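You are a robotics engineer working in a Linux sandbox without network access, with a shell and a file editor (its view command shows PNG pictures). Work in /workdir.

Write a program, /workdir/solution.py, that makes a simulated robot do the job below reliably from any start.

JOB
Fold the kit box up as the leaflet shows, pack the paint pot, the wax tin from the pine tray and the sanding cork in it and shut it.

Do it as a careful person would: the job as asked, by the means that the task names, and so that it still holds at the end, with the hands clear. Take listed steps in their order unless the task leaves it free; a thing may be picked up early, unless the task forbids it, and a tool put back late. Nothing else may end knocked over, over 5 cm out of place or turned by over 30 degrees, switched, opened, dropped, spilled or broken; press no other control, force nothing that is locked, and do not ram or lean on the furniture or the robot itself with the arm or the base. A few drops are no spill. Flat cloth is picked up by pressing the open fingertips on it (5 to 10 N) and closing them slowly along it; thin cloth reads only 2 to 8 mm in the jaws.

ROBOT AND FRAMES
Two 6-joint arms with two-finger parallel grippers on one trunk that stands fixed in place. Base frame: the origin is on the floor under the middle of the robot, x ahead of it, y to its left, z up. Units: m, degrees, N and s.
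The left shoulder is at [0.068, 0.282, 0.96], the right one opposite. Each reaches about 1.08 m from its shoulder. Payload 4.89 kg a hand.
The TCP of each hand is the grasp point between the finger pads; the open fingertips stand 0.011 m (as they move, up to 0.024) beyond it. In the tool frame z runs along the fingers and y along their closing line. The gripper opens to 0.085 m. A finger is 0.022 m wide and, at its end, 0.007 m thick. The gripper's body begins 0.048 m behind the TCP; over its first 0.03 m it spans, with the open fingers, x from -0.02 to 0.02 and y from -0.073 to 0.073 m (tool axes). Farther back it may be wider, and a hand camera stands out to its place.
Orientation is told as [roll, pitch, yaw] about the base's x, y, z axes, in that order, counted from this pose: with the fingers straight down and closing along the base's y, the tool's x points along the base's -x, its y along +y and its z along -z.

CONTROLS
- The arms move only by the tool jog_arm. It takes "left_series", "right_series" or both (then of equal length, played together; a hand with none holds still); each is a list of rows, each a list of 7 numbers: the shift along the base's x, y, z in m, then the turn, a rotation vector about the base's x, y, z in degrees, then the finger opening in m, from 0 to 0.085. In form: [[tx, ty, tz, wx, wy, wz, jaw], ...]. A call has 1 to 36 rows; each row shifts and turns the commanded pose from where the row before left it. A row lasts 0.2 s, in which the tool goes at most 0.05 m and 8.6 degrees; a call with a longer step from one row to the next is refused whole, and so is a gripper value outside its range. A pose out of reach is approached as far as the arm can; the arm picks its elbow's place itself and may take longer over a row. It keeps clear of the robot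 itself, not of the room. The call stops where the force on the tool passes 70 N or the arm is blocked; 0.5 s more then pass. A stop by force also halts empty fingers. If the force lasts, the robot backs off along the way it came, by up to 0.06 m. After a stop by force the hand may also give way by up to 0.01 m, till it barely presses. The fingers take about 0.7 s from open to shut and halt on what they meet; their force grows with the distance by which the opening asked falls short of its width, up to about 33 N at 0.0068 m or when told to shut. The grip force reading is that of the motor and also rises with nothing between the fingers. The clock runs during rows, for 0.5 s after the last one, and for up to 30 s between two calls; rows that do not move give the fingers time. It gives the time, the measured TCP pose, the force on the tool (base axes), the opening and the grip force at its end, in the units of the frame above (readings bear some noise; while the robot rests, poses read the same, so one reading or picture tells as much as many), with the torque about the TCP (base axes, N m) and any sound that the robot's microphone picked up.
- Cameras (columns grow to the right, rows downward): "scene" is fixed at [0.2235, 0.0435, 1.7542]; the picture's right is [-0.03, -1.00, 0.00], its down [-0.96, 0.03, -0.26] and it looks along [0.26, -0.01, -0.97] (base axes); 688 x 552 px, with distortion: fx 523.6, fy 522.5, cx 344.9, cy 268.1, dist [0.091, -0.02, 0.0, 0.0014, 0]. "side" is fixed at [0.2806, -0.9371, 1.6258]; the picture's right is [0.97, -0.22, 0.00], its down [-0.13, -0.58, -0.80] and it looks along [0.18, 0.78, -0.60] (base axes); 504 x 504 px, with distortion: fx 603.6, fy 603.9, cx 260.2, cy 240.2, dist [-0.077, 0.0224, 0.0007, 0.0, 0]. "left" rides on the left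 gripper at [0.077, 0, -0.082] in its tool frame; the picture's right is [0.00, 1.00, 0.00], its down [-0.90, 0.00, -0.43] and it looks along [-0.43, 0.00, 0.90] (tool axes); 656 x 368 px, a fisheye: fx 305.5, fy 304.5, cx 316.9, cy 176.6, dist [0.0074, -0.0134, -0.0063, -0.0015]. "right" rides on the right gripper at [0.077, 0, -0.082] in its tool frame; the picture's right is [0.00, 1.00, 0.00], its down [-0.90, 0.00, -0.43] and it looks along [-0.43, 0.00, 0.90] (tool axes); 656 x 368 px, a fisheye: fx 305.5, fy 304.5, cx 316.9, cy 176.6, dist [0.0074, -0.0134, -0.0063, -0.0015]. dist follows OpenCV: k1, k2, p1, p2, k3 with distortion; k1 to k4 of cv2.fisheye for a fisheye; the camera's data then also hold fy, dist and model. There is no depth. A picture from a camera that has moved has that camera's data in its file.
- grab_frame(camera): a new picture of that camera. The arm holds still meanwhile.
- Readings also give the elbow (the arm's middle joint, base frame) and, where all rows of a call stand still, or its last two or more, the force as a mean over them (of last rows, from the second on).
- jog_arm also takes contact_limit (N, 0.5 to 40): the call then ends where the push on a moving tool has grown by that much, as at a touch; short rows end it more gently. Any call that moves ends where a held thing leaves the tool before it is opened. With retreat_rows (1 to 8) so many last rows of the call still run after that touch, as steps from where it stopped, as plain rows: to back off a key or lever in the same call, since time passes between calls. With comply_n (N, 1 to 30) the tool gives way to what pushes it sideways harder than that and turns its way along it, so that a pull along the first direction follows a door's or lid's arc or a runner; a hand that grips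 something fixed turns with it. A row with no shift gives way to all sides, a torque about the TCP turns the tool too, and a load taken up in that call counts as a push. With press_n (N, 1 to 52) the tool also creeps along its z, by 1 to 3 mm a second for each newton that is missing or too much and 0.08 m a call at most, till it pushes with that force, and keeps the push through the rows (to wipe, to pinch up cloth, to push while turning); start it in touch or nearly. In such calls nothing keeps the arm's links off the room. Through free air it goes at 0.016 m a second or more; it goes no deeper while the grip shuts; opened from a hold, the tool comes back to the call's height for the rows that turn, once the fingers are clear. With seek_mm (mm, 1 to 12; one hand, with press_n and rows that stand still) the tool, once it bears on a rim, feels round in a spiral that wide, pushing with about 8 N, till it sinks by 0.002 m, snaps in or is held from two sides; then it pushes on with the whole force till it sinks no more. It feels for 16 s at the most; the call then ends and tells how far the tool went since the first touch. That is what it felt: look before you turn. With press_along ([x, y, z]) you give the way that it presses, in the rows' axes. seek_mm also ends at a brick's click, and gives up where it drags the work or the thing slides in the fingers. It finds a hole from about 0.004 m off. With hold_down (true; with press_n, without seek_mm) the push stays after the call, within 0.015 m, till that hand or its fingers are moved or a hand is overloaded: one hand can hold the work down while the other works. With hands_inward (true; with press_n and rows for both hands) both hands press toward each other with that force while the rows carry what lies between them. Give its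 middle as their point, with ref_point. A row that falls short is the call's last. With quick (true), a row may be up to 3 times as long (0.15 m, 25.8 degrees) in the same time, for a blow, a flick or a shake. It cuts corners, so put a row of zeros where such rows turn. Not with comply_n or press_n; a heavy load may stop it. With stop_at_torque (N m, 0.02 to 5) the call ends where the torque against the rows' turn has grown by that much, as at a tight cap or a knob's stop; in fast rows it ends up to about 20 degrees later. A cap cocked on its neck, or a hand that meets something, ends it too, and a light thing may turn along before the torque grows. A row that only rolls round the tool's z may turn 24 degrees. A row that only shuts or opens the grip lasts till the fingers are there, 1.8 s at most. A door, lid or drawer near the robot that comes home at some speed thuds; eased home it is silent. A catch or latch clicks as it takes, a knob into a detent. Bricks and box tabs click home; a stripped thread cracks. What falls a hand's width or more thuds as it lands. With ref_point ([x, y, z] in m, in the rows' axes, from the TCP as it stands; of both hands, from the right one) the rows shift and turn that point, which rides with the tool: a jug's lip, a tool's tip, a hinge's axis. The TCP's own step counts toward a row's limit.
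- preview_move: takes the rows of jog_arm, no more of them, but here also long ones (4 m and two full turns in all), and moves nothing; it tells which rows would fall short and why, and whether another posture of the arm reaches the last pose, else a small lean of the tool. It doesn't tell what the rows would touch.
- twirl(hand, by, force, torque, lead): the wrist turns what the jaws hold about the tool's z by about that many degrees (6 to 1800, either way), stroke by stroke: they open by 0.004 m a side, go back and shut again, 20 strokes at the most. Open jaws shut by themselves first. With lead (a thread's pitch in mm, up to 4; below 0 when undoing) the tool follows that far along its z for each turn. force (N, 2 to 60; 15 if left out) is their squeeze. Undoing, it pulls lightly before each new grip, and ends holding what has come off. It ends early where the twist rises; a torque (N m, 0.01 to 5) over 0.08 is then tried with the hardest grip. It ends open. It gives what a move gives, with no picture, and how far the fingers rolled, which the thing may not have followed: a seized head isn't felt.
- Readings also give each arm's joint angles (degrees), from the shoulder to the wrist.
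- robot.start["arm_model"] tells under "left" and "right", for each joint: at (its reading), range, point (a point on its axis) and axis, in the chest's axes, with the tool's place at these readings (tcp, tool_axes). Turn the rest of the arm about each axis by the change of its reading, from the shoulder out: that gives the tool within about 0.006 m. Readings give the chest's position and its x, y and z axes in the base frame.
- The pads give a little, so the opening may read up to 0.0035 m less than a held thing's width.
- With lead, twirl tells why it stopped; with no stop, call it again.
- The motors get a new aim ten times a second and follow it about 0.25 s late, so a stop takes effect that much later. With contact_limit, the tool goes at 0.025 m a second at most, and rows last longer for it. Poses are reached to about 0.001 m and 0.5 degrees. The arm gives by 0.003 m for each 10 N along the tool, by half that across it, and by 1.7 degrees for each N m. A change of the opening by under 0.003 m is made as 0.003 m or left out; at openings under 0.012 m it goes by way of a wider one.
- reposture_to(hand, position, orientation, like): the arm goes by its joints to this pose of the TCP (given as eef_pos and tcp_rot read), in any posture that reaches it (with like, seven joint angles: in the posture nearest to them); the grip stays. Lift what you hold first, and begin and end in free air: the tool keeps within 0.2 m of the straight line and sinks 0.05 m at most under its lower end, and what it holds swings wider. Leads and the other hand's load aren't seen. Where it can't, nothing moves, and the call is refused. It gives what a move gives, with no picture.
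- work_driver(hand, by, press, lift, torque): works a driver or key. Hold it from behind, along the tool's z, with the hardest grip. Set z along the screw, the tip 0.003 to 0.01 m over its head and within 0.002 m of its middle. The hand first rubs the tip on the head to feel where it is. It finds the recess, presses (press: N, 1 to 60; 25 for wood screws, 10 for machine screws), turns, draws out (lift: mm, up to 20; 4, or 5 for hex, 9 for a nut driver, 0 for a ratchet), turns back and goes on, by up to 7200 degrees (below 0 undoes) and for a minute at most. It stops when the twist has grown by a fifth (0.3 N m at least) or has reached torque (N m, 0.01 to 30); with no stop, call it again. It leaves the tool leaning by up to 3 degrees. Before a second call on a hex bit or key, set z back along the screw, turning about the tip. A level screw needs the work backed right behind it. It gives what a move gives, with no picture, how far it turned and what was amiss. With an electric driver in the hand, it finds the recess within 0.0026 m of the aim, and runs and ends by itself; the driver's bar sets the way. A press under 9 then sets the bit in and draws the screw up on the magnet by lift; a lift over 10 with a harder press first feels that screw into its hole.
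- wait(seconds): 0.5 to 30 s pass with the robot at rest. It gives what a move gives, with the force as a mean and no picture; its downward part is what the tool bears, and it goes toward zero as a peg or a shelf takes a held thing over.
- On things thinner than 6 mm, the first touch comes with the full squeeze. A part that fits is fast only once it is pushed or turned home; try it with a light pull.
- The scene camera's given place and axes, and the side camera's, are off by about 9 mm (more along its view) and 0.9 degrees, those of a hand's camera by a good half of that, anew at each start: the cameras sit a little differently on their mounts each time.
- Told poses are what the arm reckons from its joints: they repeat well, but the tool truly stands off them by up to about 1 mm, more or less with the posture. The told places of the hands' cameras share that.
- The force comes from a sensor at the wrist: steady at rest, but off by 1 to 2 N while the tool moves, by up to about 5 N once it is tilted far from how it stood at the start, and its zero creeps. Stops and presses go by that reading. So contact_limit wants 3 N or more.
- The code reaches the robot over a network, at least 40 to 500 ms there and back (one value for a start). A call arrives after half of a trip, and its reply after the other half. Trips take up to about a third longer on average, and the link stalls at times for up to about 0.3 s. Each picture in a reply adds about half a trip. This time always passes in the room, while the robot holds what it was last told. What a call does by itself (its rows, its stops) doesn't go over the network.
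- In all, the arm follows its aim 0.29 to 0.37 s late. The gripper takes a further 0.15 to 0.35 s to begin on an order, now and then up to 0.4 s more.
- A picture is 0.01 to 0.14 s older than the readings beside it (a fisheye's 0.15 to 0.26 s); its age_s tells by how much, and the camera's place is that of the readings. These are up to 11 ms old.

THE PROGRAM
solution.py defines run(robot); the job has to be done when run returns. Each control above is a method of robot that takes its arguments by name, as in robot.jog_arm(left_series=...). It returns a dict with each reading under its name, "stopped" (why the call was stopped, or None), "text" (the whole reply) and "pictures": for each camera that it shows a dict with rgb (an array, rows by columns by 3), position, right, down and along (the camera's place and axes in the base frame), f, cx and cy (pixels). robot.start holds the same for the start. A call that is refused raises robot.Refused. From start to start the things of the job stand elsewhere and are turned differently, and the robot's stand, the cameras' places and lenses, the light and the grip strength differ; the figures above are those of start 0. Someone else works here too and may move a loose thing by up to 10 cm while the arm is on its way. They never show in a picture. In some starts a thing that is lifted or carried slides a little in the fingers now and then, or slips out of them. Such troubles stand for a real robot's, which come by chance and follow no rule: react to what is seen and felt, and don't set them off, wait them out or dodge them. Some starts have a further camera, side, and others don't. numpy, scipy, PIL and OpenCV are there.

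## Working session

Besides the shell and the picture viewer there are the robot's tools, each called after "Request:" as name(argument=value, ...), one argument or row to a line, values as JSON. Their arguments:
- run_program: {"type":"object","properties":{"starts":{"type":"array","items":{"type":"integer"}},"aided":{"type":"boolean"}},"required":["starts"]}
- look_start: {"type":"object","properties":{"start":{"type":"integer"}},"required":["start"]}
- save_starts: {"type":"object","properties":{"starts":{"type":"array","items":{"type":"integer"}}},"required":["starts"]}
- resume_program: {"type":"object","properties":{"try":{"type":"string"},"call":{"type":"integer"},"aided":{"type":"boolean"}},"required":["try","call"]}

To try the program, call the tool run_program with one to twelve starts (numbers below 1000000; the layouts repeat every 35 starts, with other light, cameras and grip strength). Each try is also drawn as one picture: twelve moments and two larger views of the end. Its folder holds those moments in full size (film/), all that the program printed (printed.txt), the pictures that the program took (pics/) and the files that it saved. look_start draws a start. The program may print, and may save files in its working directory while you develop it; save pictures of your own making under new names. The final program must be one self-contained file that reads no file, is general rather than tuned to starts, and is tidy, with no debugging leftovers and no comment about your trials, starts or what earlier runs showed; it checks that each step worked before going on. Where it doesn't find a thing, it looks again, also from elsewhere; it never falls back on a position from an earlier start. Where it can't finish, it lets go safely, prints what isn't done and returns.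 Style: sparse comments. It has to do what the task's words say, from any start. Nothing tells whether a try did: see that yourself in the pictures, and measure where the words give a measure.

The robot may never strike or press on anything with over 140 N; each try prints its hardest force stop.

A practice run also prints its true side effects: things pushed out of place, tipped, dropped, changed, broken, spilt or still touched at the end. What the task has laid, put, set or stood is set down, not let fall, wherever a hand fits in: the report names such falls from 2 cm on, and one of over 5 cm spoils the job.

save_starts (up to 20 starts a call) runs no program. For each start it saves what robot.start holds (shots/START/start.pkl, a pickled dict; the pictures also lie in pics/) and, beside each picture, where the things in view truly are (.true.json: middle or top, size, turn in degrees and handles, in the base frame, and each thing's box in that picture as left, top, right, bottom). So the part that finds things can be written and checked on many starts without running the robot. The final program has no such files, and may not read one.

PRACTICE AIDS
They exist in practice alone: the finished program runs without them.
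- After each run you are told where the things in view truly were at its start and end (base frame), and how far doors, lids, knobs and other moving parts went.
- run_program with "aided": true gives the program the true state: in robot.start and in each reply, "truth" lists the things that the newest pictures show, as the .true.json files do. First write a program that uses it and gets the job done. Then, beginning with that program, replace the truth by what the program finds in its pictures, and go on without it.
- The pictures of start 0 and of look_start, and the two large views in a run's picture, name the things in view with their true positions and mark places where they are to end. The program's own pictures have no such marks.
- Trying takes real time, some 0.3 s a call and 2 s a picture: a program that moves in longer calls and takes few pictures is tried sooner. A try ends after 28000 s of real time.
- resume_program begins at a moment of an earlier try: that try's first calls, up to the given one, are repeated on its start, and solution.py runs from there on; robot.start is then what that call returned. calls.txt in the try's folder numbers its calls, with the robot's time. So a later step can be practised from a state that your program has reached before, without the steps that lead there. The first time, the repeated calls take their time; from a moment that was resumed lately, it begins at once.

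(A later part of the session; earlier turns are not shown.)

```bash
cd /workdir; cat p1.py
```

```text
"""Folds the kit box, packs it and shuts it.

Lengths are in mm and angles in degrees. The box frame lies on the table under the middle of the
box's floor: u points to the lid, v to the left, z up.
"""
import re
from contextlib import suppress

import cv2
import numpy as np
from scipy.optimize import least_squares
from scipy.spatial.transform import Rotation

X, Y, Z = np.eye(3)
DOWN = np.diag([-1.0, 1.0, -1.0])
CARD = 1.6
TABLE = 740.0
NEAREST_X, FARTHEST_Y = 165, 585


class Trouble(Exception):
    pass


def V(*values):
    return np.array(values, float)


def sin(angle):
    return np.sin(np.radians(angle))


def cos(angle):
    return np.cos(np.radians(angle))


def wrap(angle, period=360):
    return (angle + period / 2) % period - period / 2


def heading(vector):
    return np.degrees(np.arctan2(vector[1], vector[0]))


def unit(vectors):
    return vectors / np.maximum(np.linalg.norm(vectors, axis=-1, keepdims=True), 1e-9)


def span(first, last, step):
    return np.linspace(first, last, int(np.ceil(abs(last - first) / step)) + 1)


def turn(rotvec):
    return cv2.Rodrigues(np.radians(np.array(rotvec, float)))[0]


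def flat_turn(angle):
    return turn(Z * angle)[:2, :2]


# ---------------------------------------------------------------- the box's cutting pattern

class Panel:
    """A convex piece of the blank. 'cut' lists its free edges, 'folds' the creases that show once bent."""

    def __init__(self, parent, hinge, out, outline, cut, folds=()):
        self.parent, self.hinge = parent, V(*hinge, CARD / 2)
        self.axis = np.cross(V(*out, 0), Z)
        self.outline = np.array(outline, float)
        along = unit(np.roll(self.outline, -1, 0) - self.outline)
        normals = np.c_[along[:, 1], -along[:, 0]]
        self.normals = normals * np.sign((self.outline[0] - self.outline.mean(0)) @ normals[0])
        self.offsets = (self.normals * self.outline).sum(1)
        points, outward, self.creases = [], [], []
        for i, crease in [(i, None) for i in cut] + list(folds):
            a, b = self.outline[i], self.outline[(i + 1) % len(outline)]
            count = max(1, int(np.linalg.norm(b - a) / 4))
            for share in (np.arange(count) + 0.5) / count:
                points.append([*(a + (b - a) * share + self.normals[i] * (CARD / 2 if crease else 0)), CARD / 2])
                outward.append([*self.normals[i], 0])
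                self.creases.append(crease)
        self.points, self.outward = np.reshape(points, (-1, 3)), np.reshape(outward, (-1, 3))


def cutting_pattern():
    def strip(parent, u0, u1, v0, v1, cut=(1, 3), folds=()):
        return Panel(parent, (u0, 0), (np.sign(u1), 0), [(u0, -v0), (u0, v0), (u1, v1), (u1, -v1)], cut, folds)

    panels = {
        'floor': strip(None, -69.5, 69.5, 83.5, 83.5, ()),
        'front wall': strip('floor', -69.5, -122.5, 83.5, 83.5),
        'wall top': strip('front wall', -122.5, -127.3, 81, 81, (), [(0, 'wall top'), (2, 'inner wall')]),
        'inner wall': strip('wall top', -127.3, -180.3, 81, 78.5, (1, 2, 3)),
        'back wall': strip('floor', 69.5, 122.6, 83.5, 83.5),
        'lid': strip('back wall', 122.6, 254.7, 80, 80, (), enumerate(['lid', ('wing', 1), 'flap', ('wing', -1)])),
        'flap': strip('lid', 254.7, 300, 75, 64, (1, 2, 3)),
    }
    wing = [(249, 80), (126.5, 80), (129.5, 91), (138, 103), (155, 115), (179, 126), (232, 126)]
    ear = [(67.3, 85.5), (67.3, 135.5), (106, 135.5), (126.5, 125), (126.5, 85.5)]
    for s in (1, -1):
        panels['side', s] = Panel('floor', (0, s * 83.5), (0, s),
                                  [(-67.3, s * 83.5), (67.3, s * 83.5), (67.3, s * 136.5), (-67.3, s * 136.5)], (2,))
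        panels['wing', s] = Panel('lid', (0, s * 80), (0, s), [(u, s * v) for u, v in wing], range(1, 7))
        for e in (1, -1):
            panels['ear', s, e] = Panel(('side', s), (e * 67.3, 0), (e, 0), [(e * u, s * v) for u, v in ear], (1, 2, 3))
    return panels


PANELS = cutting_pattern()


def family(name):
    return [name] + [n for child, panel in PANELS.items() if panel.parent == name for n in family(child)]


WALLS = family('front wall') + family(('side', 1)) + family(('side', -1))
ROLLED_IN = [('ear', 1, -1), ('ear', -1, -1), 'inner wall']
UPRIGHT = 89.5


class Box:
    """Where the box stands and how far each crease is bent."""

    def __init__(self, origin, yaw, bends=()):
        self.origin, self.yaw = np.array(origin, float), float(yaw)
        self.bends = {**dict.fromkeys(PANELS, 0.0), **dict(bends)}

    @property
    def axes(self):
        return turn(Z * self.yaw)

    @property
    def locked(self):
        return all(self.bends[name] == UPRIGHT for name in WALLS)

    def but(self, bends=(), shift=(0, 0, 0), yaw=0):
        return Box(self.origin + shift, self.yaw + yaw, {**self.bends, **dict(bends)})

    def local(self, point):
        return (point - self.origin) @ self.axes

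    def placed(self):
        poses = {None: (self.axes, self.origin)}
        for name, panel in PANELS.items():
            R, t = poses[panel.parent]
            bend = turn(panel.axis * self.bends[name])
            poses[name] = R @ bend, t + R @ (panel.hinge - bend @ panel.hinge)
        return poses

    def rim(self, names=PANELS):
        """Points along the cut edges, their outward directions and their panels' normals."""
        poses = self.placed()
        parts = [(PANELS[n].points @ poses[n][0].T + poses[n][1], PANELS[n].outward @ poses[n][0].T,
                  np.tile(poses[n][0][:, 2], (len(PANELS[n].points), 1))) for n in names]
        return [np.vstack(column) for column in zip(*parts)]

    def kinds(self, names=PANELS):
        """For the points of rim(): which lie on cut edges, and which show at all."""
        creases = [(name, crease) for name in names for crease in PANELS[name].creases]
        shows = [self.bends[crease] > 60 if crease else not (self.locked and name in ROLLED_IN) for name, crease in creases]
        return np.array([not crease for _, crease in creases]), np.array(shows)

    def hides(self, points, eye):
        hidden = np.zeros(len(points), bool)
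        poses = self.placed()
        for name, panel in PANELS.items():
            R, t = poses[name]
            a, b = (points - t) @ R - Z * CARD / 2, (eye - t) @ R - Z * CARD / 2
            crosses = (a[:, 2] * b[2] < 0) & (np.abs(a[:, 2]) > 1.2)
            hit = a[:, :2] + (b - a)[:, :2] * (a[:, 2] / np.where(crosses, a[:, 2] - b[2], 1))[:, None]
            hidden |= crosses & (hit @ panel.normals.T < panel.offsets + 1.5).all(1)
        return hidden


# ---------------------------------------------------------------- pictures

def sample(image, pixels, fill=0):
    flat = np.ascontiguousarray(pixels, np.float32).reshape(-1, 2)
    grid = np.zeros((len(flat) // 1024 + 1, 1024, 2), np.float32)
    grid.reshape(-1, 2)[:len(flat)] = flat
    values = cv2.remap(image, grid, None, cv2.INTER_LINEAR, borderValue=fill)
    return values.reshape(-1, *image.shape[2:])[:len(flat)].reshape(pixels.shape[:-1] + image.shape[2:])


def disc(radius):
    return cv2.getStructuringElement(cv2.MORPH_ELLIPSE, (2 * radius + 1,) * 2)


class View:
    """One picture; 'mount' corrects the camera's told place (shift and turn in its own axes)."""

    def __init__(self, camera, picture, mount=np.zeros(6)):
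        self.camera, self.lens, self.mount = camera, picture, mount
        self.rgb = np.ascontiguousarray(picture['rgb'], np.uint8)
        self.told = 1000 * V(*picture['position']), np.array([picture[k] for k in ('right', 'down', 'along')], float).T
        self.fisheye = picture.get('model') == 'fisheye'
        smooth = cv2.GaussianBlur(self.rgb.astype(np.float32), (0, 0), 0.6)
        self.grey = np.log(smooth.mean(2) + 20)
        self.blue = np.log(smooth[..., 2] + 20)
        bright = smooth.max(2)
        dark = (bright < 0.36 * np.median(bright[bright > 12])).astype(np.uint8)
        blocked = cv2.dilate(cv2.morphologyEx(dark, cv2.MORPH_OPEN, disc(4)), disc(6 if self.fisheye else 2))
        blocked[:4] = blocked[-4:] = blocked[:, :4] = blocked[:, -4:] = 1
        self.clear = 1 - blocked.astype(np.float32)

    def pose(self):
        eye, axes = self.told
        return eye + axes @ self.mount[:3], axes @ turn(self.mount[3:])

    def project(self, points):
        eye, axes = self.pose()
        x, y, z = np.moveaxis((points - eye) @ axes, -1, 0)
        lens = self.lens
        k = list(lens.get('dist', ())) + [0] * 5
        if self.fisheye:
            r = np.maximum(np.hypot(x, y), 1e-9)
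            t = np.minimum(np.arctan2(r, z), 1.45)
            scale = t * (1 + t**2 * (k[0] + t**2 * (k[1] + t**2 * (k[2] + t**2 * k[3])))) / r
            a, b = x * scale, y * scale
        else:
            x, y = x / np.maximum(z, 1), y / np.maximum(z, 1)
            r2 = np.minimum(x * x + y * y, 1.2)
            scale = 1 + r2 * (k[0] + r2 * (k[1] + r2 * k[4]))
            a = x * scale + 2 * k[2] * x * y + k[3] * (r2 + 2 * x * x)
            b = y * scale + k[2] * (r2 + 2 * y * y) + 2 * k[3] * x * y
        return np.stack([lens['cx'] + lens['f'] * a, lens['cy'] + lens.get('fy', lens['f']) * b], -1)

    def cover(self, corners):
        """Marks the convex body with these corners as blocking the view."""
        cv2.fillConvexPoly(self.clear, cv2.convexHull(self.project(corners).round().astype(np.int32)), 0)

    def from_above(self, xs, ys, z):
        """The picture laid on a level plane: colours and visibility, indexed [x, y]."""
        pixels = self.project(np.stack(np.broadcast_arrays(xs[:, None], ys[None, :], z), -1))
        return sample(self.rgb, pixels).astype(np.float32), sample(self.clear, pixels) > 0.5


class Edges:
    """The box's cut edges as one view should show them.

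    Card that lies flat is a bright step against the table; the cut face of a raised panel is a
    dark line, and a bare outline where it faces away.
    """

    def __init__(self, view, box, names=PANELS):
        self.view, self.names = view, names
        points, outward, normals = box.rim(names)
        eye = view.pose()[0]
        sight = unit(eye - points)
        cut, shows = box.kinds(names)
        self.flat = cut & (normals[:, 2] > 0.995) & (points[:, 2] < box.origin[2] + 4)
        self.scale = np.linalg.norm(eye - points, axis=1) / view.lens['f']
        self.face = cut & ~self.flat & ((sight * outward).sum(1) > 0.3)
        shows &= cut | ((sight * normals).sum(1) < 0)
        side = np.sign((sight * normals).sum(1)) * ~self.face
        self.lift = side[:, None] * CARD / 2
        self.pixels = self.project(box)
        along = view.project(points + np.cross(normals, outward)) - view.project(points)
        across = unit(np.c_[along[:, 1], -along[:, 0]])
        spread = ((view.project(points + outward) - view.project(points)) * across).sum(1)
        self.across = across * np.where(spread < 0, -1, 1)[:, None]
        thick = ((view.project(points + normals * CARD) - view.project(points)) * across).sum(1)
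        self.half = np.where(self.face, np.abs(thick) / 2 + 1.6, 1.4)
        self.seen = (shows & (sample(view.clear, self.pixels) > 0.9) & ~box.hides(points, eye)
                     & (np.linalg.norm(along, axis=1) * self.scale > 0.3) & (points[:, 2] > box.origin[2] - 3))

    def project(self, box):
        points, _, normals = box.rim(self.names)
        return self.view.project(points + normals * self.lift)

    def strength(self, offsets):
        """How well the picture shows each edge point, at these pixel offsets across the edge."""
        at = self.pixels[:, None] + self.across[:, None] * offsets[None, :, None]
        gap = (self.across * self.half[:, None])[:, None]
        step = sample(self.view.grey, at - gap) - sample(self.view.grey, at + gap)
        line = np.minimum(sample(self.view.blue, at - gap), sample(self.view.blue, at + gap)) - sample(self.view.blue, at)
        raised = np.where(self.face[:, None], np.maximum(line, 0.35 * np.abs(step)), 0.6 * np.abs(step))
        value = np.where(self.flat[:, None], step, raised)
        return value * (sample(self.view.clear, at) > 0.9) * self.seen[:, None]

    def votes(self, slack=1.0):
        """Per visible point: 1 where the edge is there, down to 0 where it is not."""
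        return np.clip(self.strength(V(-slack, 0, slack)).max(1) / 0.14 - 0.2, 0, 1)[self.seen]

    def match(self, reach):
        """The pixel of the best edge within reach (mm) of each point, and how far to trust it."""
        limit = np.clip(reach / self.scale, 1.5, 30)
        offsets = np.arange(-np.ceil(limit.max()) - 1, np.ceil(limit.max()) + 1.1, 0.5)
        value = self.strength(offsets)
        inner = value[:, 1:-1]
        peaks = (inner >= value[:, :-2]) & (inner > value[:, 2:]) & (np.abs(offsets[1:-1]) <= limit[:, None])
        nearness = np.exp(-0.5 * (offsets[1:-1] / limit[:, None])**2)
        merit = np.where(peaks, np.minimum(inner, 0.2 + 0.2 * inner) * nearness, 0)
        best, rows = merit.argmax(1), np.arange(len(value))
        a, b, c = (value[rows, best + k] for k in range(3))
        offset = offsets[best + 1] + 0.25 * (a - c) / np.minimum(a - 2 * b + c, -1e-6)
        trust = np.clip(merit.max(1) / 0.12 - 0.3, 0, 1) * np.where(self.flat | self.face, 1, 0.5)
        return self.pixels + self.across * offset[:, None], trust


def agreement(views, box, names=PANELS, slack=1.0):
    """The share of the visible edges that the pictures confirm, and how many points were visible."""
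    votes = np.concatenate([Edges(view, box, names).votes(slack) for view in views])
    return votes.sum() / max(len(votes), 1), len(votes)


def fit(views, box, reaches, bends=(), cameras=(), names=PANELS, still=False):
    """Adjusts the box's place, the named bends and the named cameras' mounts to the edges seen."""
    first = {camera: next(view.mount for view in views if view.camera == camera) for camera in cameras}
    give = np.r_[[0.01 if still else 15] * 2, 0.01 if still else 4, [15] * len(bends), [5, 5, 5, 0.6, 0.6, 0.6] * len(cameras)]

    def applied(x):
        for view in views:
            if view.camera in first:
                i = 3 + len(bends) + 6 * cameras.index(view.camera)
                view.mount = first[view.camera] + x[i:i + 6]
        return box.but({name: box.bends[name] + d for name, d in zip(bends, x[3:])}, V(x[0], x[1], 0), x[2])

    x = np.zeros(len(give))
    for reach in reaches:
        edges = [Edges(view, applied(x), names) for view in views]
        found = [e.match(reach) for e in edges]
        soft = max(0.5, reach / 4)

        def misfit(x):
            now = applied(x)
            gaps = [((e.project(now) - goal) * e.across).sum(1) * e.scale * trust for e, (goal, trust) in zip(edges, found)]
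            return np.concatenate(gaps + [x / give])

        x = least_squares(misfit, x, loss='cauchy', f_scale=soft, x_scale=give, max_nfev=12).x
    return applied(x)


COUPLED = {'inner wall': ('wall top', (35, 112, 180), (0, 39, 90)), 'lid': ('back wall', (0, 80, 100, 180), (0, 80, 84, 89.5))}


def scan_bend(view, box, name, angles, names):
    """The box with that angle of a crease which the named panels' edges support best.

    The angle of a coupled crease includes the share that the crease before it takes.
    """
    before, totals, shares = COUPLED.get(name, ('floor', (0, 180), (0, 0)))
    expected = box.bends[name] + box.bends[before]

    def bent(angle):
        share = np.interp(angle, totals, shares)
        return box.but({before: share, name: angle - share})

    def merit(angle):
        share, count = agreement([view], bent(angle), names)
        return share * count / (count + 12) - min(abs(angle - expected), 30) / 250

    return bent(max(angles, key=merit))


def measure(view, box, scans):
    """The box's place and bends, measured anew; 'scans' gives the angles to try for creases just worked."""
    def bent(names):
        return [name for name in names if abs(box.bends[name]) > 10 and not (box.locked and name in WALLS)
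                and agreement([view], box, [name])[1] > 12]

    def moving(name):
        return family(COUPLED[name][0] if name in COUPLED else name)

    unsure = [child for name in scans for child in moving(name)]
    sure = [name for name in PANELS if name not in unsure]
    box = fit([view], box, (10, 4), bent(sure), names=sure)
    for name, angles in scans.items():
        later = [child for other in scans if other in family(name)[1:] for child in moving(other)]
        box = scan_bend(view, box, name, angles, [child for child in moving(name) if child not in later])
    box = fit([view], box, (3, 2), [*scans, *bent(name for name in PANELS if name not in scans)])
    share, count = agreement([view], box)
    if share < 0.4 or count < 15:
        raise Trouble('the box is not where it was')
    return box


def search(view, box, xs, ys, yaws, slack):
    """Tries the box at every given place; returns the best few, by how many edges run the right way there."""
    dx, dy = (cv2.Sobel(view.grey, cv2.CV_32F, *order, scale=1 / 8) for order in ((1, 0), (0, 1)))
    size, way = np.hypot(dx, dy), np.degrees(np.arctan2(dy, dx))
    points, outward, normals = box.but(shift=-box.origin * (1, 1, 0), yaw=-box.yaw).rim()
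    keep = np.flatnonzero(box.kinds()[1] & ~box.hides(box.rim()[0], view.pose()[0]))[::4]
    points, along = points[keep], np.cross(normals, outward)[keep]
    radius = int(np.ceil(slack * view.lens['f'] / np.linalg.norm(view.pose()[0] - box.origin)))
    strength = np.clip(size / 0.03 - 0.5, 0, 1) * view.clear
    maps = [cv2.dilate(strength * (np.abs(wrap(way - 15 * i, 180)) < 14), disc(radius)) for i in range(12)]
    maps = np.array([cv2.GaussianBlur(image, (0, 0), radius / 2) for image in maps])
    maps = np.where(view.clear > 0, maps, 0.3)
    places = np.stack(np.broadcast_arrays(xs[:, None], ys[None, :], 0.0), -1).reshape(-1, 1, 3)
    best = []
    for yaw in yaws:
        R = turn(Z * yaw)
        middle = box.origin * (1, 1, 0) + points @ R.T
        run = view.project(middle + along @ R.T) - view.project(middle)
        bins = np.round((heading(run.T) + 90) / 15).astype(int) % 12
        at = np.clip(view.project(places + points @ R.T).round().astype(int), 0, V(*view.grey.shape[::-1]).astype(int) - 1)
        scores = maps[bins, at[..., 1], at[..., 0]].mean(1)
        best.append((scores.max(), yaw, places[scores.argmax(), 0]))
    best.sort(key=lambda entry: -entry[0])
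    return [Box(place + Z * box.origin[2], yaw, box.bends) for _, yaw, place in best[:6]]


def find_box(view, box, xs, ys, yaws, slack):
    fits = [fit([view], trial, (1.4 * slack, 0.7 * slack, 0.4 * slack)) for trial in search(view, box, xs, ys, yaws, slack)[:4]]
    return max(fits, key=lambda trial: agreement([view], trial, slack=1.5)[0])


# ---------------------------------------------------------------- the table and the tray

def chroma(rgb):
    logs = np.log(rgb + 10)
    return np.stack([logs[..., 0] - logs[..., 2], logs[..., 1] - (logs[..., 0] + logs[..., 2]) / 2], -1)


def find_front_edge(view, table):
    """The x of the table's front edge: the last long line across the picture before the things."""
    xs, ys = span(140, 350, 1), span(-120, 540, 4)
    rgb, seen = view.from_above(xs, ys, table)
    logs = cv2.blur(np.log(rgb + 20), (5, 1))
    step = np.abs(logs[4:] - logs[:-4]).max(2)
    usable = seen[4:] | seen[:-4]
    lines = (np.clip(step / 0.05 - 0.4, 0, 1) * usable).sum(1) / np.maximum(usable.sum(1), 40)
    strong = np.flatnonzero(lines > 0.62)
    if not len(strong):
        return None
    near = np.arange(max(strong[-1] - 6, 0), strong[-1] + 1)
    return xs[2 + near[np.median(step[near], axis=1).argmax()]]


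def find_far_things(view, box, front):
    """For each y, the x from which the table is no longer bare."""
    xs, ys = span(front + 480, front + 640, 2), span(-200, 560, 5)
    rgb, seen = view.from_above(xs, ys, box.origin[2])
    logs = cv2.blur(np.log(rgb + 20), (3, 2))
    change = np.abs(logs[4:] - logs[:-4]).max(2) > 0.13
    places = box.local(np.stack(np.broadcast_arrays(xs[2:-2, None], ys[None, :], 0), -1))[..., :2]
    blank = np.min([outside(panel.outline, places) for panel in PANELS.values()], 0) < 14
    taken = (change | ~seen[2:-2]) & ~blank
    taken[-1] = True
    first = np.pad(xs[2 + taken.argmax(0)], 3, 'edge')
    return ys, np.median(np.lib.stride_tricks.sliding_window_view(first, 7), axis=1)


def find_tray(view, table):
    """The tray's four corners."""
    xs, ys = span(180, 720, 2), span(-340, 300, 2)
    rgb, seen = view.from_above(xs, ys, table + 10)
    tint = chroma(rgb)[..., 0]
    wood = ((tint - np.median(tint[seen]) > 0.3) & seen).astype(np.uint8)
    wood = cv2.morphologyEx(cv2.morphologyEx(wood, cv2.MORPH_OPEN, disc(1)), cv2.MORPH_CLOSE, disc(4))
    outlines = cv2.findContours(wood, cv2.RETR_EXTERNAL, cv2.CHAIN_APPROX_SIMPLE)[0]
    rects = [cv2.minAreaRect(outline) for outline in outlines]
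    rects = [rect for rect in rects if 80 < 2 * min(rect[1]) < 130 and 200 < 2 * max(rect[1]) < 280]
    if not rects:
        return None
    return V(xs[0], ys[0]) + 2 * cv2.boxPoints(max(rects, key=lambda rect: rect[1][0] * rect[1][1]))[:, ::-1]


def outside(polygon, points):
    """Roughly how far points lie outside a convex polygon (below zero within it)."""
    along = unit(np.roll(polygon, -1, 0) - polygon)
    normals = np.c_[along[:, 1], -along[:, 0]]
    normals *= np.sign((polygon[0] - polygon.mean(0)) @ normals[0])
    return (points @ normals.T - (normals * polygon).sum(1)).max(-1)


class Table:
    """The free part of the table, and ways for the box across it."""

    def __init__(self, front, far, tray):
        self.front, self.far, self.tray = front, far, tray

    def crowding(self, outline, places, yaw):
        points = places[:, None] + outline @ flat_turn(yaw).T
        x, y = points[..., 0], points[..., 1]
        gaps = np.stack([outside(self.tray, points) - 12, np.interp(y, *self.far) - x - 8, x - NEAREST_X, FARTHEST_Y - y])
        return (np.minimum(gaps.min(2), 0)**2).sum(0)

    def spot(self, outline, wish, yaw, around=150, cramp=1):
        """The clear place nearest to the one wished for; shifts aside or toward the robot count 'cramp' times."""
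        steps = span(-around, around, 5)
        shifts = np.stack(np.meshgrid(steps, steps), -1).reshape(-1, 2)
        effort = np.linalg.norm(np.where(shifts * (1, 0) > 0, shifts, cramp * shifts), axis=1)
        places = V(*wish) + shifts
        return places[(self.crowding(outline, places, yaw) + 0.3 * effort).argmin()]

    def way(self, outline, box, goal, yaw):
        """Places and turns that first draw the box clear and then bring it round to the goal."""
        middle = V((outline[:, 0].min() + outline[:, 0].max()) / 2, 0)
        place, end = box.origin[:2] + flat_turn(box.yaw) @ middle, goal + flat_turn(yaw) @ middle
        swing = wrap(yaw - box.yaw)
        yaws = box.yaw + np.linspace(0, swing, int(max(abs(swing) / 5, np.linalg.norm(end - place) / 40)) + 2)
        way = []
        for i, angle in enumerate(yaws):
            place = self.spot(outline - middle, place + (end - place) * min(i, 1) / (len(yaws) - i), angle, 40 if i else 90)
            way.append((place - flat_turn(angle) @ middle, angle))
        return way + [(goal, yaws[-1])]


# ---------------------------------------------------------------- the things to pack

class Item:
    """A thing's top face: oblong, or round with a rim of the given width about its label.

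    'tint' weighs red, green and blue so that the label, or the oblong, stands out from its border.
    """

    def __init__(self, name, length, width, height, rim, tint, spot):
        self.name, self.length, self.width, self.height, self.rim = name, length, width, height, rim
        self.tint, self.spot = V(*tint), V(*spot, 0)

    def depth(self, points):
        """How far points, given about the thing's middle, lie within its outline."""
        if self.rim:
            return self.width / 2 - np.linalg.norm(points, axis=-1)
        return (V(self.length, self.width) / 2 - np.abs(points)).min(-1)

    def find(self, view, middle, floor, around):
        """The best match within 'around' of the middle: its score, its place and its turn."""
        steps = span(-around - 44, around + 44, 1)
        rgb, seen = view.from_above(middle[0] + steps, middle[1] + steps, floor + self.height)
        logs = np.log(cv2.GaussianBlur(rgb, (0, 0), 0.7) + 10)
        dx, dy = np.gradient(logs - 0.65 * logs.mean(2, keepdims=True), axis=(0, 1))
        xx, xy, yy = (dx * dx).sum(2), (dx * dy).sum(2), (dy * dy).sum(2)
        edges = np.array([xx - yy, 2 * xy]) / (xx + yy + 0.015**2) * seen
        tint = logs @ self.tint
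        grid = np.moveaxis(np.mgrid[-44:45, -44:45], 0, -1)

        def mean(image, weights, signs=1):
            return cv2.filter2D(image, -1, weights * signs / weights.sum())[44:-44, 44:-44]

        def match(yaw):
            depth = self.depth(grid @ flat_turn(yaw))
            way = 2 * heading(np.gradient(depth))
            lines = np.exp(-depth**2) + np.exp(-(depth - self.rim)**2)
            border = np.abs(depth - self.rim / 2) < 1 if self.rim else np.abs(depth + 4) < 2
            contrast = np.clip(mean(tint, depth > self.rim + 1) - mean(tint, border), -1, 1)
            score = (mean(edges[0], lines, cos(way)) + mean(edges[1], lines, sin(way))) * (0.6 + 0.4 * contrast)
            return score.max(), middle - around + np.unravel_index(score.argmax(), score.shape), yaw

        best = max(map(match, [0] if self.rim else np.arange(-90, 90, 5)), key=lambda found: found[0])
        return best if self.rim else max(map(match, best[2] + np.arange(-4, 5)), key=lambda found: found[0])


ITEMS = [Item('paint pot', 46, 46, 25, 3, (-8, 0, 8), (-29, 31)),
         Item('wax tin', 52, 52, 20, 3.5, (7, 0, -7), (32, 29)),
         Item('sanding cork', 70, 45, 20, 0, (16, -16, 0), (0, -32))]
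```

```bash
cd /workdir; cat p2.py p3.py
```

```text
# ---------------------------------------------------------------- the arms

HANDS = ('left', 'right')
HAND_AT = {1: 'left', -1: 'right'}
TIP_X, TIP_Y = 11, 7
PRY_V, ROLL_V = -30, -42


def tool(toward=0, lean=0, yaw=0):
    """Fingers down, turned by yaw, then with the hand leaning toward that heading."""
    return turn(V(-sin(toward), cos(toward), 0) * lean) @ turn(Z * yaw) @ DOWN


def finger_reach(jaw):
    """How far the fingertips stand beyond the TCP."""
    return np.sqrt(57.15**2 - (jaw / 2 - 5.5)**2) - 32.9


def between(a, b):
    return Rotation.from_matrix(b @ a.T).as_rotvec(degrees=True)


class Arms:
    """Moves the hands along waypoints (fingertips' middle, orientation, opening) given in a frame."""

    def __init__(self, robot):
        self.robot, self.reading = robot, dict(robot.start)
        self.frame = Box((0, 0, TABLE), 0)
        self.jaw = {hand: min(85, self.opening(hand)) for hand in HANDS}
        self.aim = {hand: self.pose(hand) for hand in HANDS}
        self.clicks, self.carrying = 0, False

    def call(self, control, **arguments):
        try:
            reply = getattr(self.robot, control)(**arguments)
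        except self.robot.Refused as refusal:
            raise Trouble(f'{control} was refused: {refusal}')
        self.reading.update(reply)
        self.clicks += sum(line.count('click') for line in reply['text'].split('\n') if line.startswith('heard'))
        return reply

    def wait(self, seconds):
        self.call('wait', seconds=seconds)

    def opening(self, hand):
        return 1000 * self.reading[hand + '_opening']

    def pose(self, hand):
        R = Rotation.from_euler('xyz', self.reading[hand + '_tcp_rot'], degrees=True).as_matrix() @ DOWN
        return 1000 * V(*self.reading[hand + '_eef_pos']), R

    def force(self, hand):
        return V(*self.reading[hand + '_contact_force']) @ self.frame.axes

    def tip(self, hand, aimed=False):
        tcp, R = self.aim[hand] if aimed else self.pose(hand)
        return self.frame.local(tcp + R[:, 2] * finger_reach(self.jaw[hand]))

    def here(self, hand, shift=(0, 0, 0), jaw=None):
        return self.tip(hand) + shift, self.frame.axes.T @ self.aim[hand][1], self.jaw[hand] if jaw is None else jaw

    def resync(self, hand):
        tcp, R = self.pose(hand)
        give = (V(*self.reading[hand + '_contact_force']) @ R) * (0.15, 0.15, 0.3)
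        self.aim[hand] = tcp - R @ give, R

    def subdivide(self, goals, step):
        now = {hand: (tcp + R[:, 2] * finger_reach(self.jaw[hand]), R, self.jaw[hand])
               for hand, (tcp, R) in self.aim.items() if hand in goals[0]}
        fine = []
        for goal in goals:
            moves = {hand: (goal[hand][0] - tip, between(R, goal[hand][1]), goal[hand][2] - jaw)
                     for hand, (tip, R, jaw) in now.items()}
            count = max(int(np.ceil(max(np.linalg.norm(shift) / step, np.linalg.norm(spin) / 8, 1) - 1e-6))
                        for shift, spin, _ in moves.values())
            for part in np.arange(1, count + 1) / count:
                fine.append({hand: (now[hand][0] + shift * part, turn(spin * part) @ now[hand][1], now[hand][2] + widen * part)
                             for hand, (shift, spin, widen) in moves.items()})
            now = goal
        return fine

    def rows(self, hand, goals):
        rows = []
        for goal in goals:
            tip, R, jaw = goal[hand]
            tcp = tip - R[:, 2] * finger_reach(jaw)
            row = np.r_[(tcp - self.aim[hand][0]) / 1000, between(self.aim[hand][1], R), np.clip(jaw / 1000, 0, 0.085)]
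            rows.append(row.tolist())
            self.aim[hand], self.jaw[hand] = (tcp, R), jaw
        return rows

    def go(self, ways, step=34, **options):
        """Plays the waypoints of one or both hands. True if a contact_limit ended the move."""
        axes, origin = self.frame.axes, self.frame.origin
        todo = []
        for i in range(max(map(len, ways.values()))):
            points = {hand: way[min(i, len(way) - 1)] for hand, way in ways.items()}
            todo.append({hand: (origin + axes @ tip, axes @ R, jaw) for hand, (tip, R, jaw) in points.items()})
        for hand in ways:
            if np.linalg.norm(self.force(hand)) < 2.5 and np.linalg.norm(self.pose(hand)[0] - self.aim[hand][0]) > 1.5:
                self.aim[hand] = self.pose(hand)
        behind = False
        while todo:
            fine = self.subdivide(todo, step)
            stop = self.call('jog_arm', **{hand + '_series': self.rows(hand, fine[:36]) for hand in ways}, **options)['stopped']
            row = re.search(r'row (\d+)', stop or '')
            done = min(int(row.group(1)) if row else 36, len(fine))
            lag = max(np.linalg.norm(self.pose(hand)[0] - self.aim[hand][0]) - np.linalg.norm(self.force(hand)) / 2
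                      for hand in ways)
            todo = fine[done:]
            if stop or 'press_n' in options or lag > 6:
                for hand in ways:
                    self.resync(hand)
                    self.jaw[hand] = fine[done - 1][hand][2]
            if stop and 'contact_limit' in options and 'changed by' in stop:
                return True
            if stop and ('left the tool' not in stop or self.carrying):
                raise Trouble(stop)
            if lag > 6 and 'press_n' not in options:
                if behind and not stop:
                    raise Trouble(f'the hand fell short by {lag:.0f} mm')
                todo, behind = fine[done - 1:], not stop
        return False

    def move(self, hand, way, step=34, **options):
        return self.go({hand: way}, step, **options)

    def grip(self, hand, waypoint):
        """Shuts the fingers at this waypoint; their opening once they have come to rest."""
        self.move(hand, [waypoint] * 6, 5)
        return self.opening(hand)

    def press(self, hand, way, newtons):
        self.move(hand, way, press_n=newtons, press_along=[0, 0, -1], hold_down=True)

    def rise(self, hand, height, jaw=None):
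        self.move(hand, [self.here(hand, Z * max(0, height - self.tip(hand)[2]), jaw)])

    def hand_outline(self, hand):
        """Corners of the two fingers, in the base frame."""
        tcp, R = self.pose(hand)
        jaw = self.opening(hand)
        corners = [(x, y, finger_reach(jaw) + z) for x in (-14, 14) for y, z in ((-2, 2), (10, 2), (-2, -50), (17, -50))]
        return [tcp + ((V(*corners) + Y * jaw / 2) * (1, side, 1)) @ R.T for side in (1, -1)]


# ---------------------------------------------------------------- shapes that the fingers follow

def ray(angle):
    return V(cos(angle), 0, sin(angle))


def on_inner_wall(wall, roll, r):
    """A point on the inner wall's outer face, with the front wall raised and the rest rolled over."""
    crease = V(69.5, 0, 0.8) + 53 * ray(wall) + 4.8 * ray(wall + roll / 2)
    return (crease + r * ray(wall + roll) + 0.8 * ray(wall + roll - 90)) * (-1, 1, 1)


def on_lid(wall, slope, r, out=0.8):
    """A point r from the lid's crease and 'out' from its middle plane; slope counts from the table."""
    return V(69.5, 0, 0.8) + 53.1 * ray(wall) + r * ray(slope) + out * ray(slope - 90)


def sweep(hinge, out, length, first, last):
    """Where an upright fingertip goes to fold a panel from one angle to another."""
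    tips = []
    for angle in span(first, last, 7):
        along = out * cos(angle) + Z * sin(angle)
        if angle <= 90:
            tips.append(hinge + length * along - 12 * Z + 1.2 * out)
        else:
            tips.append(hinge + 0.8 * Z + (length - 13) * along + 0.8 * (out * sin(angle) - Z * cos(angle)))
    return [tip + TIP_X * out for tip in tips]


def behind_lid(slope):
    """The closed hand against the outside of the lid, on the lid's way from open to shut."""
    slopes = (25, 50, 90, 105, 120, 137, 150, 182)
    wall = np.interp(slope, slopes, (25, 44, 80, 89, 89.5, 89.5, 89.5, 89.5))
    r = np.interp(slope, slopes, (108, 110, 112, 112, 102, 82, 58, 56))
    lean = np.interp(slope, slopes, (30, 28, 25, 25, 25, 27, 40, 30))
    heights = np.arange(0, 110, 0.5)
    widths = np.interp(heights, [0, 5.9, 6, 38, 55, 70], [7, 7, 12.5, 14, 33, 38])
    skin = np.vstack([s * widths[:, None] * ray(180 - lean) + heights[:, None] * ray(90 - lean) for s in (1, -1)])
    skin = skin[skin @ ray(slope) + r <= 132]
    return on_lid(wall, slope, r) - ray(slope - 90) * (skin @ ray(slope - 90)).min(), tool(0, lean, 90), 0


def on_flap(slope, bend, lean):
    """The closed hand, with a corner of its tip on the outside of the lid's flap."""
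    crease, R = on_lid(89.5, slope, 132.1, 0), tool(180, lean)
    r = min(37, (crease[2] - 61) / max(-sin(slope + bend), 0.1))
    return crease + r * ray(slope + bend) + 0.8 * ray(slope + bend - 90) + TIP_X * R[:, 0], R, 0


def rolling(wall, roll, r, lean, jaw=None, gap=0):
    """The open hand with one finger on the inner wall; without 'jaw', the other backs the front wall."""
    point = on_inner_wall(wall, roll, r)
    jaw = max(0, (point[0] + 71) / cos(lean)) if jaw is None else jaw
    return point - ray(lean) * (jaw / 2 + gap) + ROLL_V * Y, tool(180, lean, 90), jaw


def on_wing(wall, lid, jaw, back=0):
    R = tool(0, 35 - wall - lid)
    return on_lid(wall, wall + lid, 66, -27) - 81.3 * Y - R[:, 2] * back, R, jaw


def footprint(box, *more):
    """What of the box, and of the given points, needs room low over the table."""
    upright = Box((0, 0, 0), 0, box.bends)
    points = upright.rim()[0][upright.kinds()[0]][::3]
    return np.vstack([points[points[:, 2] < 30, :2], PANELS['floor'].outline, *more])


# ---------------------------------------------------------------- the job

class Job:
    def __init__(self, robot):
        self.arms = Arms(robot)
        self.mounts = {camera: np.zeros(6) for camera in ('scene', 'side', 'left', 'right')}
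        self.box = Box((480, 190, TABLE), 0)
        self.table, self.places = None, {}

    @property
    def box(self):
        return self.arms.frame

    @box.setter
    def box(self, box):
        self.arms.frame = box

    def in_base(self, x, y, height, yaw=0, jaw=85):
        return self.box.local(V(x, y, self.box.origin[2] + height)), tool(yaw=yaw - self.box.yaw), jaw

    def park(self):
        places = {'left': (430, 390), 'right': (450, -420)}
        ways = {}
        for hand in HANDS:
            lift = Z * max(0, 230 - self.arms.tip(hand)[2])
            ways[hand] = [self.arms.here(hand, lift), self.in_base(*places[hand], 320)]
        self.arms.go(ways)

    def stand_by(self, hand, yaw=0, jaw=0):
        x, y = self.box.origin[:2]
        self.arms.rise(hand, 130)
        self.arms.move(hand, [self.in_base(x + 30, min(y + 230, 410) if hand == 'left' else y - 280, 170, yaw, jaw)])

    # ------------------------------------------------------------ looking

    def view(self, camera):
        if camera in HANDS:
            self.arms.wait(0.5)
        view = View(camera, self.arms.call('grab_frame', camera=camera)['pictures'][camera], self.mounts[camera])
        for hand in HANDS:
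            for finger in self.arms.hand_outline(hand):
                view.cover(finger)
        return view

    def find_near(self, view, around, twist, slack):
        x, y = self.box.origin[:2]
        steps = span(-around, around, 1.2 * slack)
        return find_box(view, self.box, x + steps, y + steps, self.box.yaw + span(-twist, twist, 0.4 * slack), slack)

    def look(self, hand, scans=()):
        view = self.view(hand)
        self.box = measure(view, self.box, dict(scans))
        return view

    def expect(self, bends):
        self.box = self.box.but(bends)

    def overlook(self, hand):
        """Finds the box from high above, also if it has been moved."""
        middle = self.box.origin + self.box.axes @ V(60, 0, 0)
        self.arms.rise(hand, 210)
        self.arms.move(hand, [self.in_base(max(middle[0] - 30, 370), min(middle[1], 390), 230)])
        view = self.view(hand)
        self.box = self.find_near(view, 130, 24, 6)
        self.box = fit([view], self.box, (3, 2)) if view.mount.any() else fit([view], self.box, (14, 7, 3), cameras=(hand,))
        if agreement([view], self.box)[0] < 0.5:
            raise Trouble('the box was not found')
        return view

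    def locate(self):
        """Finds the box anywhere on the table."""
        self.park()
        for camera in ('scene', 'side', 'left'):
            if camera == 'left':
                self.arms.move('left', [self.in_base(450, 200, 330)])
            elif camera not in self.arms.robot.start['pictures']:
                continue
            view = self.view(camera)
            self.box = find_box(view, self.box, span(280, 700, 12), span(-50, 470, 12), np.arange(0, 360, 5), 10)
            if agreement([view], self.box, slack=1.5)[0] > 0.62:
                break
        self.overlook('left')

    def calibrate(self, hand):
        """Learns how a hand's camera sits on its mount, from views of the flat blank."""
        self.mounts[hand] = np.zeros(6)
        views = [self.overlook(hand)]
        views[0].mount = self.mounts[hand]
        x, y, _ = self.box.origin + self.box.axes @ V(50, 0, 0)
        x, y = max(x, 400), np.clip(y + 50, 100, 290) if hand == 'left' else y - 70
        for dx, dy, yaw, height in ((0, 110, 0, 120), (0, 40, -80, 130), (60, 0, 0, 90), (0, -40, 80, 130), (0, -110, 0, 120)):
            self.arms.move(hand, [self.in_base(x + dx, y + dy, height, yaw)])
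            views.append(self.view(hand))
        self.box = fit(views, self.box, (14, 7, 3, 1.5), cameras=(hand,))
        if min(agreement([view], self.box)[0] for view in views) < 0.6:
            raise Trouble(f"the {hand} camera's views of the blank do not agree")
        self.mounts[hand] = views[0].mount

    def feel_table(self):
        x, y, _ = self.box.origin
        tip, R, _ = self.in_base(x, min(y, 390), 20)
        self.arms.move('left', [(tip + 60 * Z, R, 0), (tip, R, 0)])
        if not self.arms.move('left', [(tip - 40 * Z, R, 0)], 2, contact_limit=5):
            raise Trouble('the table was not felt')
        self.box = self.box.but(shift=Z * (self.arms.tip('left')[2] - CARD))

    def seek(self, what, find, view):
        """What 'find' makes of this view or, failing that, of views from the right hand."""
        stations = [(340, -120, 0), (420, 60, 90), (400, -190, 90)]
        while (found := find(view, self.box.origin[2])) is None:
            if not stations:
                raise Trouble(f'{what} was not found')
            x, y, yaw = stations.pop(0)
            self.arms.move('right', [self.in_base(x, y, 300, yaw)])
            view = self.view('right')
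        return found

    def survey(self):
        self.locate()
        self.feel_table()
        self.calibrate('left')
        self.park()
        view = self.view('scene')
        seen = self.find_near(view, 50, 4, 8)
        view.mount = view.mount + np.r_[(self.box.origin - seen.origin) @ view.told[1], 0, 0, 0]
        fit([view], self.box, (10, 5, 3), cameras=('scene',), still=True)
        self.mounts['scene'] = view.mount
        front = self.seek("the table's edge", find_front_edge, view)
        self.table = Table(front, find_far_things(view, self.box, front), self.seek('the tray', find_tray, view))

    # ------------------------------------------------------------ placing and holding the box

    def place(self, wish, yaw, room, carry, cramp=1):
        """Brings the box to the clear place nearest to the wish; 'room' is what the fingers will need."""
        outline = footprint(self.box, *room)
        for attempt in range(6):
            goal = self.table.spot(outline, wish, yaw, cramp=cramp)
            clear = self.table.crowding(outline, self.box.origin[None, :2], self.box.yaw)[0] < 10
            if np.linalg.norm(self.box.origin[:2] - goal) < (20 if clear else 6) and abs(wrap(self.box.yaw - yaw)) < 5:
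                return
            self.park()
            if not attempt:
                tray = find_tray(self.view('scene'), self.box.origin[2])
                self.table.tray = self.table.tray if tray is None else tray
                self.overlook('left')
                continue
            if not self.draw_out():
                way = self.table.way(footprint(self.box), self.box, goal, yaw)
                carry([Box((*place, self.box.origin[2]), angle, self.box.bends) for place, angle in way])
            self.overlook('left')
        raise Trouble('the box did not go to its place')

    def along(self, stations, tip, R, jaw):
        return [(self.box.local(box.origin + box.axes @ tip), turn(Z * (box.yaw - self.box.yaw)) @ R, jaw) for box in stations]

    def drag(self, stations):
        """Slides the flat card under the open fingertips, by the panel that is least likely to slip."""
        grips = [(V(0, 0, 0), 0, 108), (V(277, 0, 0), 0, 73)]
        for s in (1, -1):
            grips.append((V(188, s * 96, 0), 90, 60))
            if self.box.bends['side', s] < 10:
                grips.append((V(0, s * 110, 0), 90, 72))
        turns = np.radians(np.abs(np.diff([box.yaw for box in [self.box] + stations])))

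        def cost(grip):
            tip, _, spread = grip
            path = np.array([box.origin + box.axes @ tip for box in [self.box] + stations])
            travel = np.linalg.norm(np.diff(path, axis=0), axis=1) + 0.01
            strain = np.hypot(travel, turns * spread**2 / 46) / np.hypot(travel, turns * spread)
            x, y = path[:, 0], path[:, 1]
            room = np.min([x - max(300, self.table.front + 60), np.interp(y, *self.table.far) - 70 - x,
                           420 - y, np.hypot(x - 60, y - 420) - 310])
            return 100 * (np.maximum(strain - 1.05, 0) * turns).sum() + 3 * max(0, -room) + 0.002 * np.linalg.norm(tip)

        arms, (tip, yaw, _) = self.arms, min(grips, key=cost)
        halfway = (self.box.yaw + stations[-1].yaw) / 2
        R = tool(yaw=wrap(halfway + yaw, 180) - halfway)
        arms.rise('left', 110)
        arms.move('left', [(tip + 110 * Z, R, 85), (tip + 7 * Z, R, 85)])
        if not arms.move('left', [(tip - 5 * Z, R, 85)], 2, contact_limit=4):
            raise Trouble('the card was not felt')
        tip = tip + Z * (arms.tip('left')[2] - 7.5)
        arms.move('left', [(tip, R, 85)] * 2 + self.along(stations, tip, R, 85), 12)
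        self.box = stations[-1]
        arms.rise('left', 110)

    def draw_out(self):
        """Where the tray stands on the blank, holds the tray by its far rim and draws the blank out."""
        tray, outline = self.table.tray, footprint(self.box)
        gap = outside(tray, self.box.origin[:2] + outline @ flat_turn(self.box.yaw).T).min()
        if gap > 3 or self.box.bends['front wall'] > 20:
            return False
        goal = self.table.spot(outline, self.box.origin[:2], self.box.yaw)
        rims = (tray + np.roll(tray, 1, 0)) / 2
        outward = unit(rims - tray.mean(0))
        far = (outward @ (goal - self.box.origin[:2])).argmin()
        tip, R, _ = self.in_base(*(rims[far] + outward[far]), 0, (heading(outward[far]) + 200) % 360 - 20)
        self.hold('right', *tip[:2], R, 15, height=12)
        self.drag([Box((*goal, self.box.origin[2]), self.box.yaw)])
        self.stand_by('right')
        return True

    def tow(self, stations):
        arms, tip, R = self.arms, V(-67.1, 0, 32), tool(yaw=90)
        arms.rise('left', 130)
        arms.move('left', [(tip + 90 * Z, R, 22), (tip, R, 22)])
        if not 3 < arms.grip('left', (tip, R, 0)) < 10:
            raise Trouble('the front wall is not in the fingers')
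        arms.move('left', [(tip, R, 0)] + self.along(stations, tip, R, 0), 14)
        self.box = stations[-1]
        arms.move('left', [(tip, R, 22)] * 3 + [(tip + 90 * Z, R, 22)])

    def hold(self, hand, u, v, R, newtons=38, height=CARD):
        """Pins the card with a closed fingertip, without pushing it sideways."""
        arms = self.arms
        if np.linalg.norm(arms.tip(hand) - (u, v, height)) < 9 and arms.force(hand)[2] > newtons - 12:
            return
        arms.rise(hand, 100)
        arms.move(hand, [(V(u, v, 100), R, 0), (V(u, v, height + 6), R, 0)])
        idle, shift = arms.force(hand), V(0, 0, 0)
        for rows in (5, 3, 3, 3):
            arms.press(hand, [(arms.tip(hand, True) + shift, R, 0)] * rows, newtons)
            push = arms.force(hand) - idle
            shift = push * (1, 1, 0) / 4
            if np.hypot(*push[:2]) < 3 and push[2] > newtons - 8:
                break
        if push[2] < newtons / 2 or arms.tip(hand)[2] > height + 8:
            raise Trouble('the card is not held down')

    # ------------------------------------------------------------ folding

    def pry(self, hand, hinge, out, length, R, top=72):
        """Lifts a flat panel by pressing on its cut edge and carrying the edge up along its arc."""
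        arms, start = self.arms, hinge + out * (length + TIP_X + 5)
        arms.rise(hand, 90)
        arms.move(hand, [(start + 90 * Z, R, 0), (start + 5 * Z, R, 0)])
        idle = arms.force(hand)
        if not arms.move(hand, [(start - 6 * Z, R, 0)], 2, contact_limit=4):
            raise Trouble('no table beside the card')
        start[2] = arms.tip(hand)[2] - 0.7
        aim = start - out * 7
        arms.move(hand, [(start, R, 0), (aim, R, 0)], 3)
        for _ in range(5):
            push = (arms.force(hand) - idle) @ out
            if push > 12:
                break
            aim = aim - out * min(3, (14 - push) / 3.3)
            arms.move(hand, [(aim, R, 0)], 1.5)
        felt = arms.tip(hand)
        radius = length - max((felt - aim) @ out, 3.5)
        hinge = hinge + out * ((felt - hinge) @ out - TIP_X - length)
        arc = [hinge + out * TIP_X + (out * cos(a) + Z * sin(a)) * radius + Z * felt[2] for a in span(0, top, 6)[1:]]
        away = [arc[-1] + 8 * Z + 6 * out, hinge + out * (length + 17) + Z * (length + 6), hinge + out * (length + 17) + Z * 90]
        arms.move(hand, [(tip, R, 0) for tip in arc])
        arms.move(hand, [(tip, R, 0) for tip in away])

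    def crease(self, hand, name, hinge, out, length, R, least, top, dwell):
        """Bends a panel past its place until, let go, it rests at 'least' or more."""
        arms, lookout = self.arms, hinge + out * 45 + 95 * Z
        arms.rise(hand, 95)
        for attempt in range(7):
            arms.move(hand, [(lookout, R, 85)])
            self.look(hand, {name: span(0, 110, 2)})
            bend = self.box.bends[name]
            if bend >= least:
                return
            arms.move(hand, [(lookout, R, 0)] * 3)
            if bend < 22:
                self.pry(hand, hinge, out, length, R)
                self.expect({name: 35})
                continue
            top += min(least + 2 - bend, 6) * (bend > least - 12 and attempt > 1)
            tips = sweep(hinge, out, length, max(bend - 16, 18), top)
            first = tips[0] + 4 * out
            arms.move(hand, [(tip, R, 0) for tip in [first * (1, 1, 0) + 80 * Z, first] + tips])
            arms.wait(dwell)
            back = sweep(hinge, out, length, top, 92) + [hinge + out * 45 + Z * (length - 9), lookout]
            arms.move(hand, [(tip, R, 0) for tip in back])
            self.expect({name: least + 4})
        raise Trouble(f'the {name} does not stay bent')

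    def hold_floor_for(self, s):
        worker, holder = HAND_AT[s], HAND_AT[-s]
        for hand in HANDS:
            self.arms.rise(hand, 110)
        self.arms.move(worker, [(V(0, s * 150, 115), tool(yaw=-90 * s), 0)])
        self.hold(holder, 0, -s * 25, tool(-90 * s, 18, 90 * s))

    def place_for_walls(self, room=((-10, -175), (10, -175))):
        self.place((max(465, self.table.front + 225), 160), 0, [*room, (-205, PRY_V)], self.drag, 3)

    def lay_out(self):
        self.place_for_walls()
        self.park()
        self.calibrate('right')

    def raise_sides(self):
        self.place_for_walls()
        for s in (1, -1):
            if self.box.bends['side', s] < 80:
                self.hold_floor_for(s)
                self.crease(HAND_AT[s], ('side', s), V(0, s * 83.5, 0), s * Y, 53, tool(yaw=-90 * s), 82, 148, 6.5)
                self.expect({('ear', s, e): -6 for e in (1, -1)})

    def fold_ear(self, s, e, top):
        """Turns an ear in with one finger while the other backs the side, then pinches its crease."""
        arms, hand, height = self.arms, HAND_AT[s], 34
        splay = 1 / np.tan(np.radians(min(self.box.bends['side', s] + 2, 86)))
        hinge, backing = V(e * 67.3, s * (83.5 + (height + 8) * splay), height), 87

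        def on_ear(angle, across, slack=0):
            normal = V(e * sin(angle), s * cos(angle), 0)
            thickness = TIP_X * abs(normal @ np.cross(across, Z)) + TIP_Y / 2 * abs(normal @ across)
            return hinge + 36 * V(e * cos(angle), -s * sin(angle), 0) + normal * (thickness + 1 + slack)

        def wrench(angle, slack=0):
            across = e * X
            for _ in range(4):
                thickness = TIP_X * abs(across[0]) + TIP_Y / 2 * abs(across[1])
                outer, inner = on_ear(angle, across, slack), V(e * 26, s * (82.5 + height * splay - slack - thickness), height)
                across = unit(outer - inner)
            jaw = min(85, np.linalg.norm(outer - inner) - TIP_Y)
            return (outer + inner) / 2, tool(yaw=wrap(heading(across * e) - 90 * s)), jaw

        def pushing(angle):
            finger = on_ear(angle, Y)
            jaw = 46 if angle < 95 else backing - s * finger[1] - TIP_Y / 2
            return finger + s * Y * (jaw + TIP_Y) / 2, tool(0, np.interp(angle, (20, 80), (12, 0)) * (e < 0)), jaw

        def lifted(waypoint):
            return waypoint[0] + 60 * Z, *waypoint[1:]

        if self.box.bends['ear', s, e] < 35:
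            arms.move(hand, [lifted(wrench(-12, 6))])
            arms.move(hand, [wrench(-12, 6)] + [wrench(angle) for angle in span(0, 100, 8)], 15)
            arms.move(hand, [wrench(angle, 3) for angle in (80, 60, 40)] + [wrench(25, 6), lifted(wrench(25, 6))])
        way = [pushing(angle) for angle in span(20, 115, 12)]
        arms.move(hand, [lifted(way[0])] * 2 + way)
        gap = 47 * np.tan(np.radians(180 - top)) + 2
        arms.move(hand, [(V(e * 31.3, s * (backing - gap / 2), height), tool(), gap)] * 16, 3)
        arms.move(hand, way[-1:], 4)
        arms.move(hand, way[-2:2:-1] + [lifted(way[3])])

    def turn_ears_in(self):
        self.place_for_walls()
        for s in (-1, 1):
            hand, lookout = HAND_AT[s], (V(0, s * 95, 130), tool(yaw=-60 * s), 85)
            ears = {('ear', s, e): span(-16, 130, 3) for e in (-1, 1)}
            if min(self.box.bends[name] for name in ears) > 80:
                continue
            self.hold_floor_for(s)
            for top in (154, 160, 165, None):
                self.arms.move(hand, [lookout])
                self.look(hand, ears)
                short = [e for e in (-1, 1) if self.box.bends['ear', s, e] <= 80]
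                if short and not top:
                    raise Trouble('an ear does not stay in')
                if not short:
                    break
                for e in short:
                    self.fold_ear(s, e, top)
                    self.expect({('ear', s, e): 89})
```

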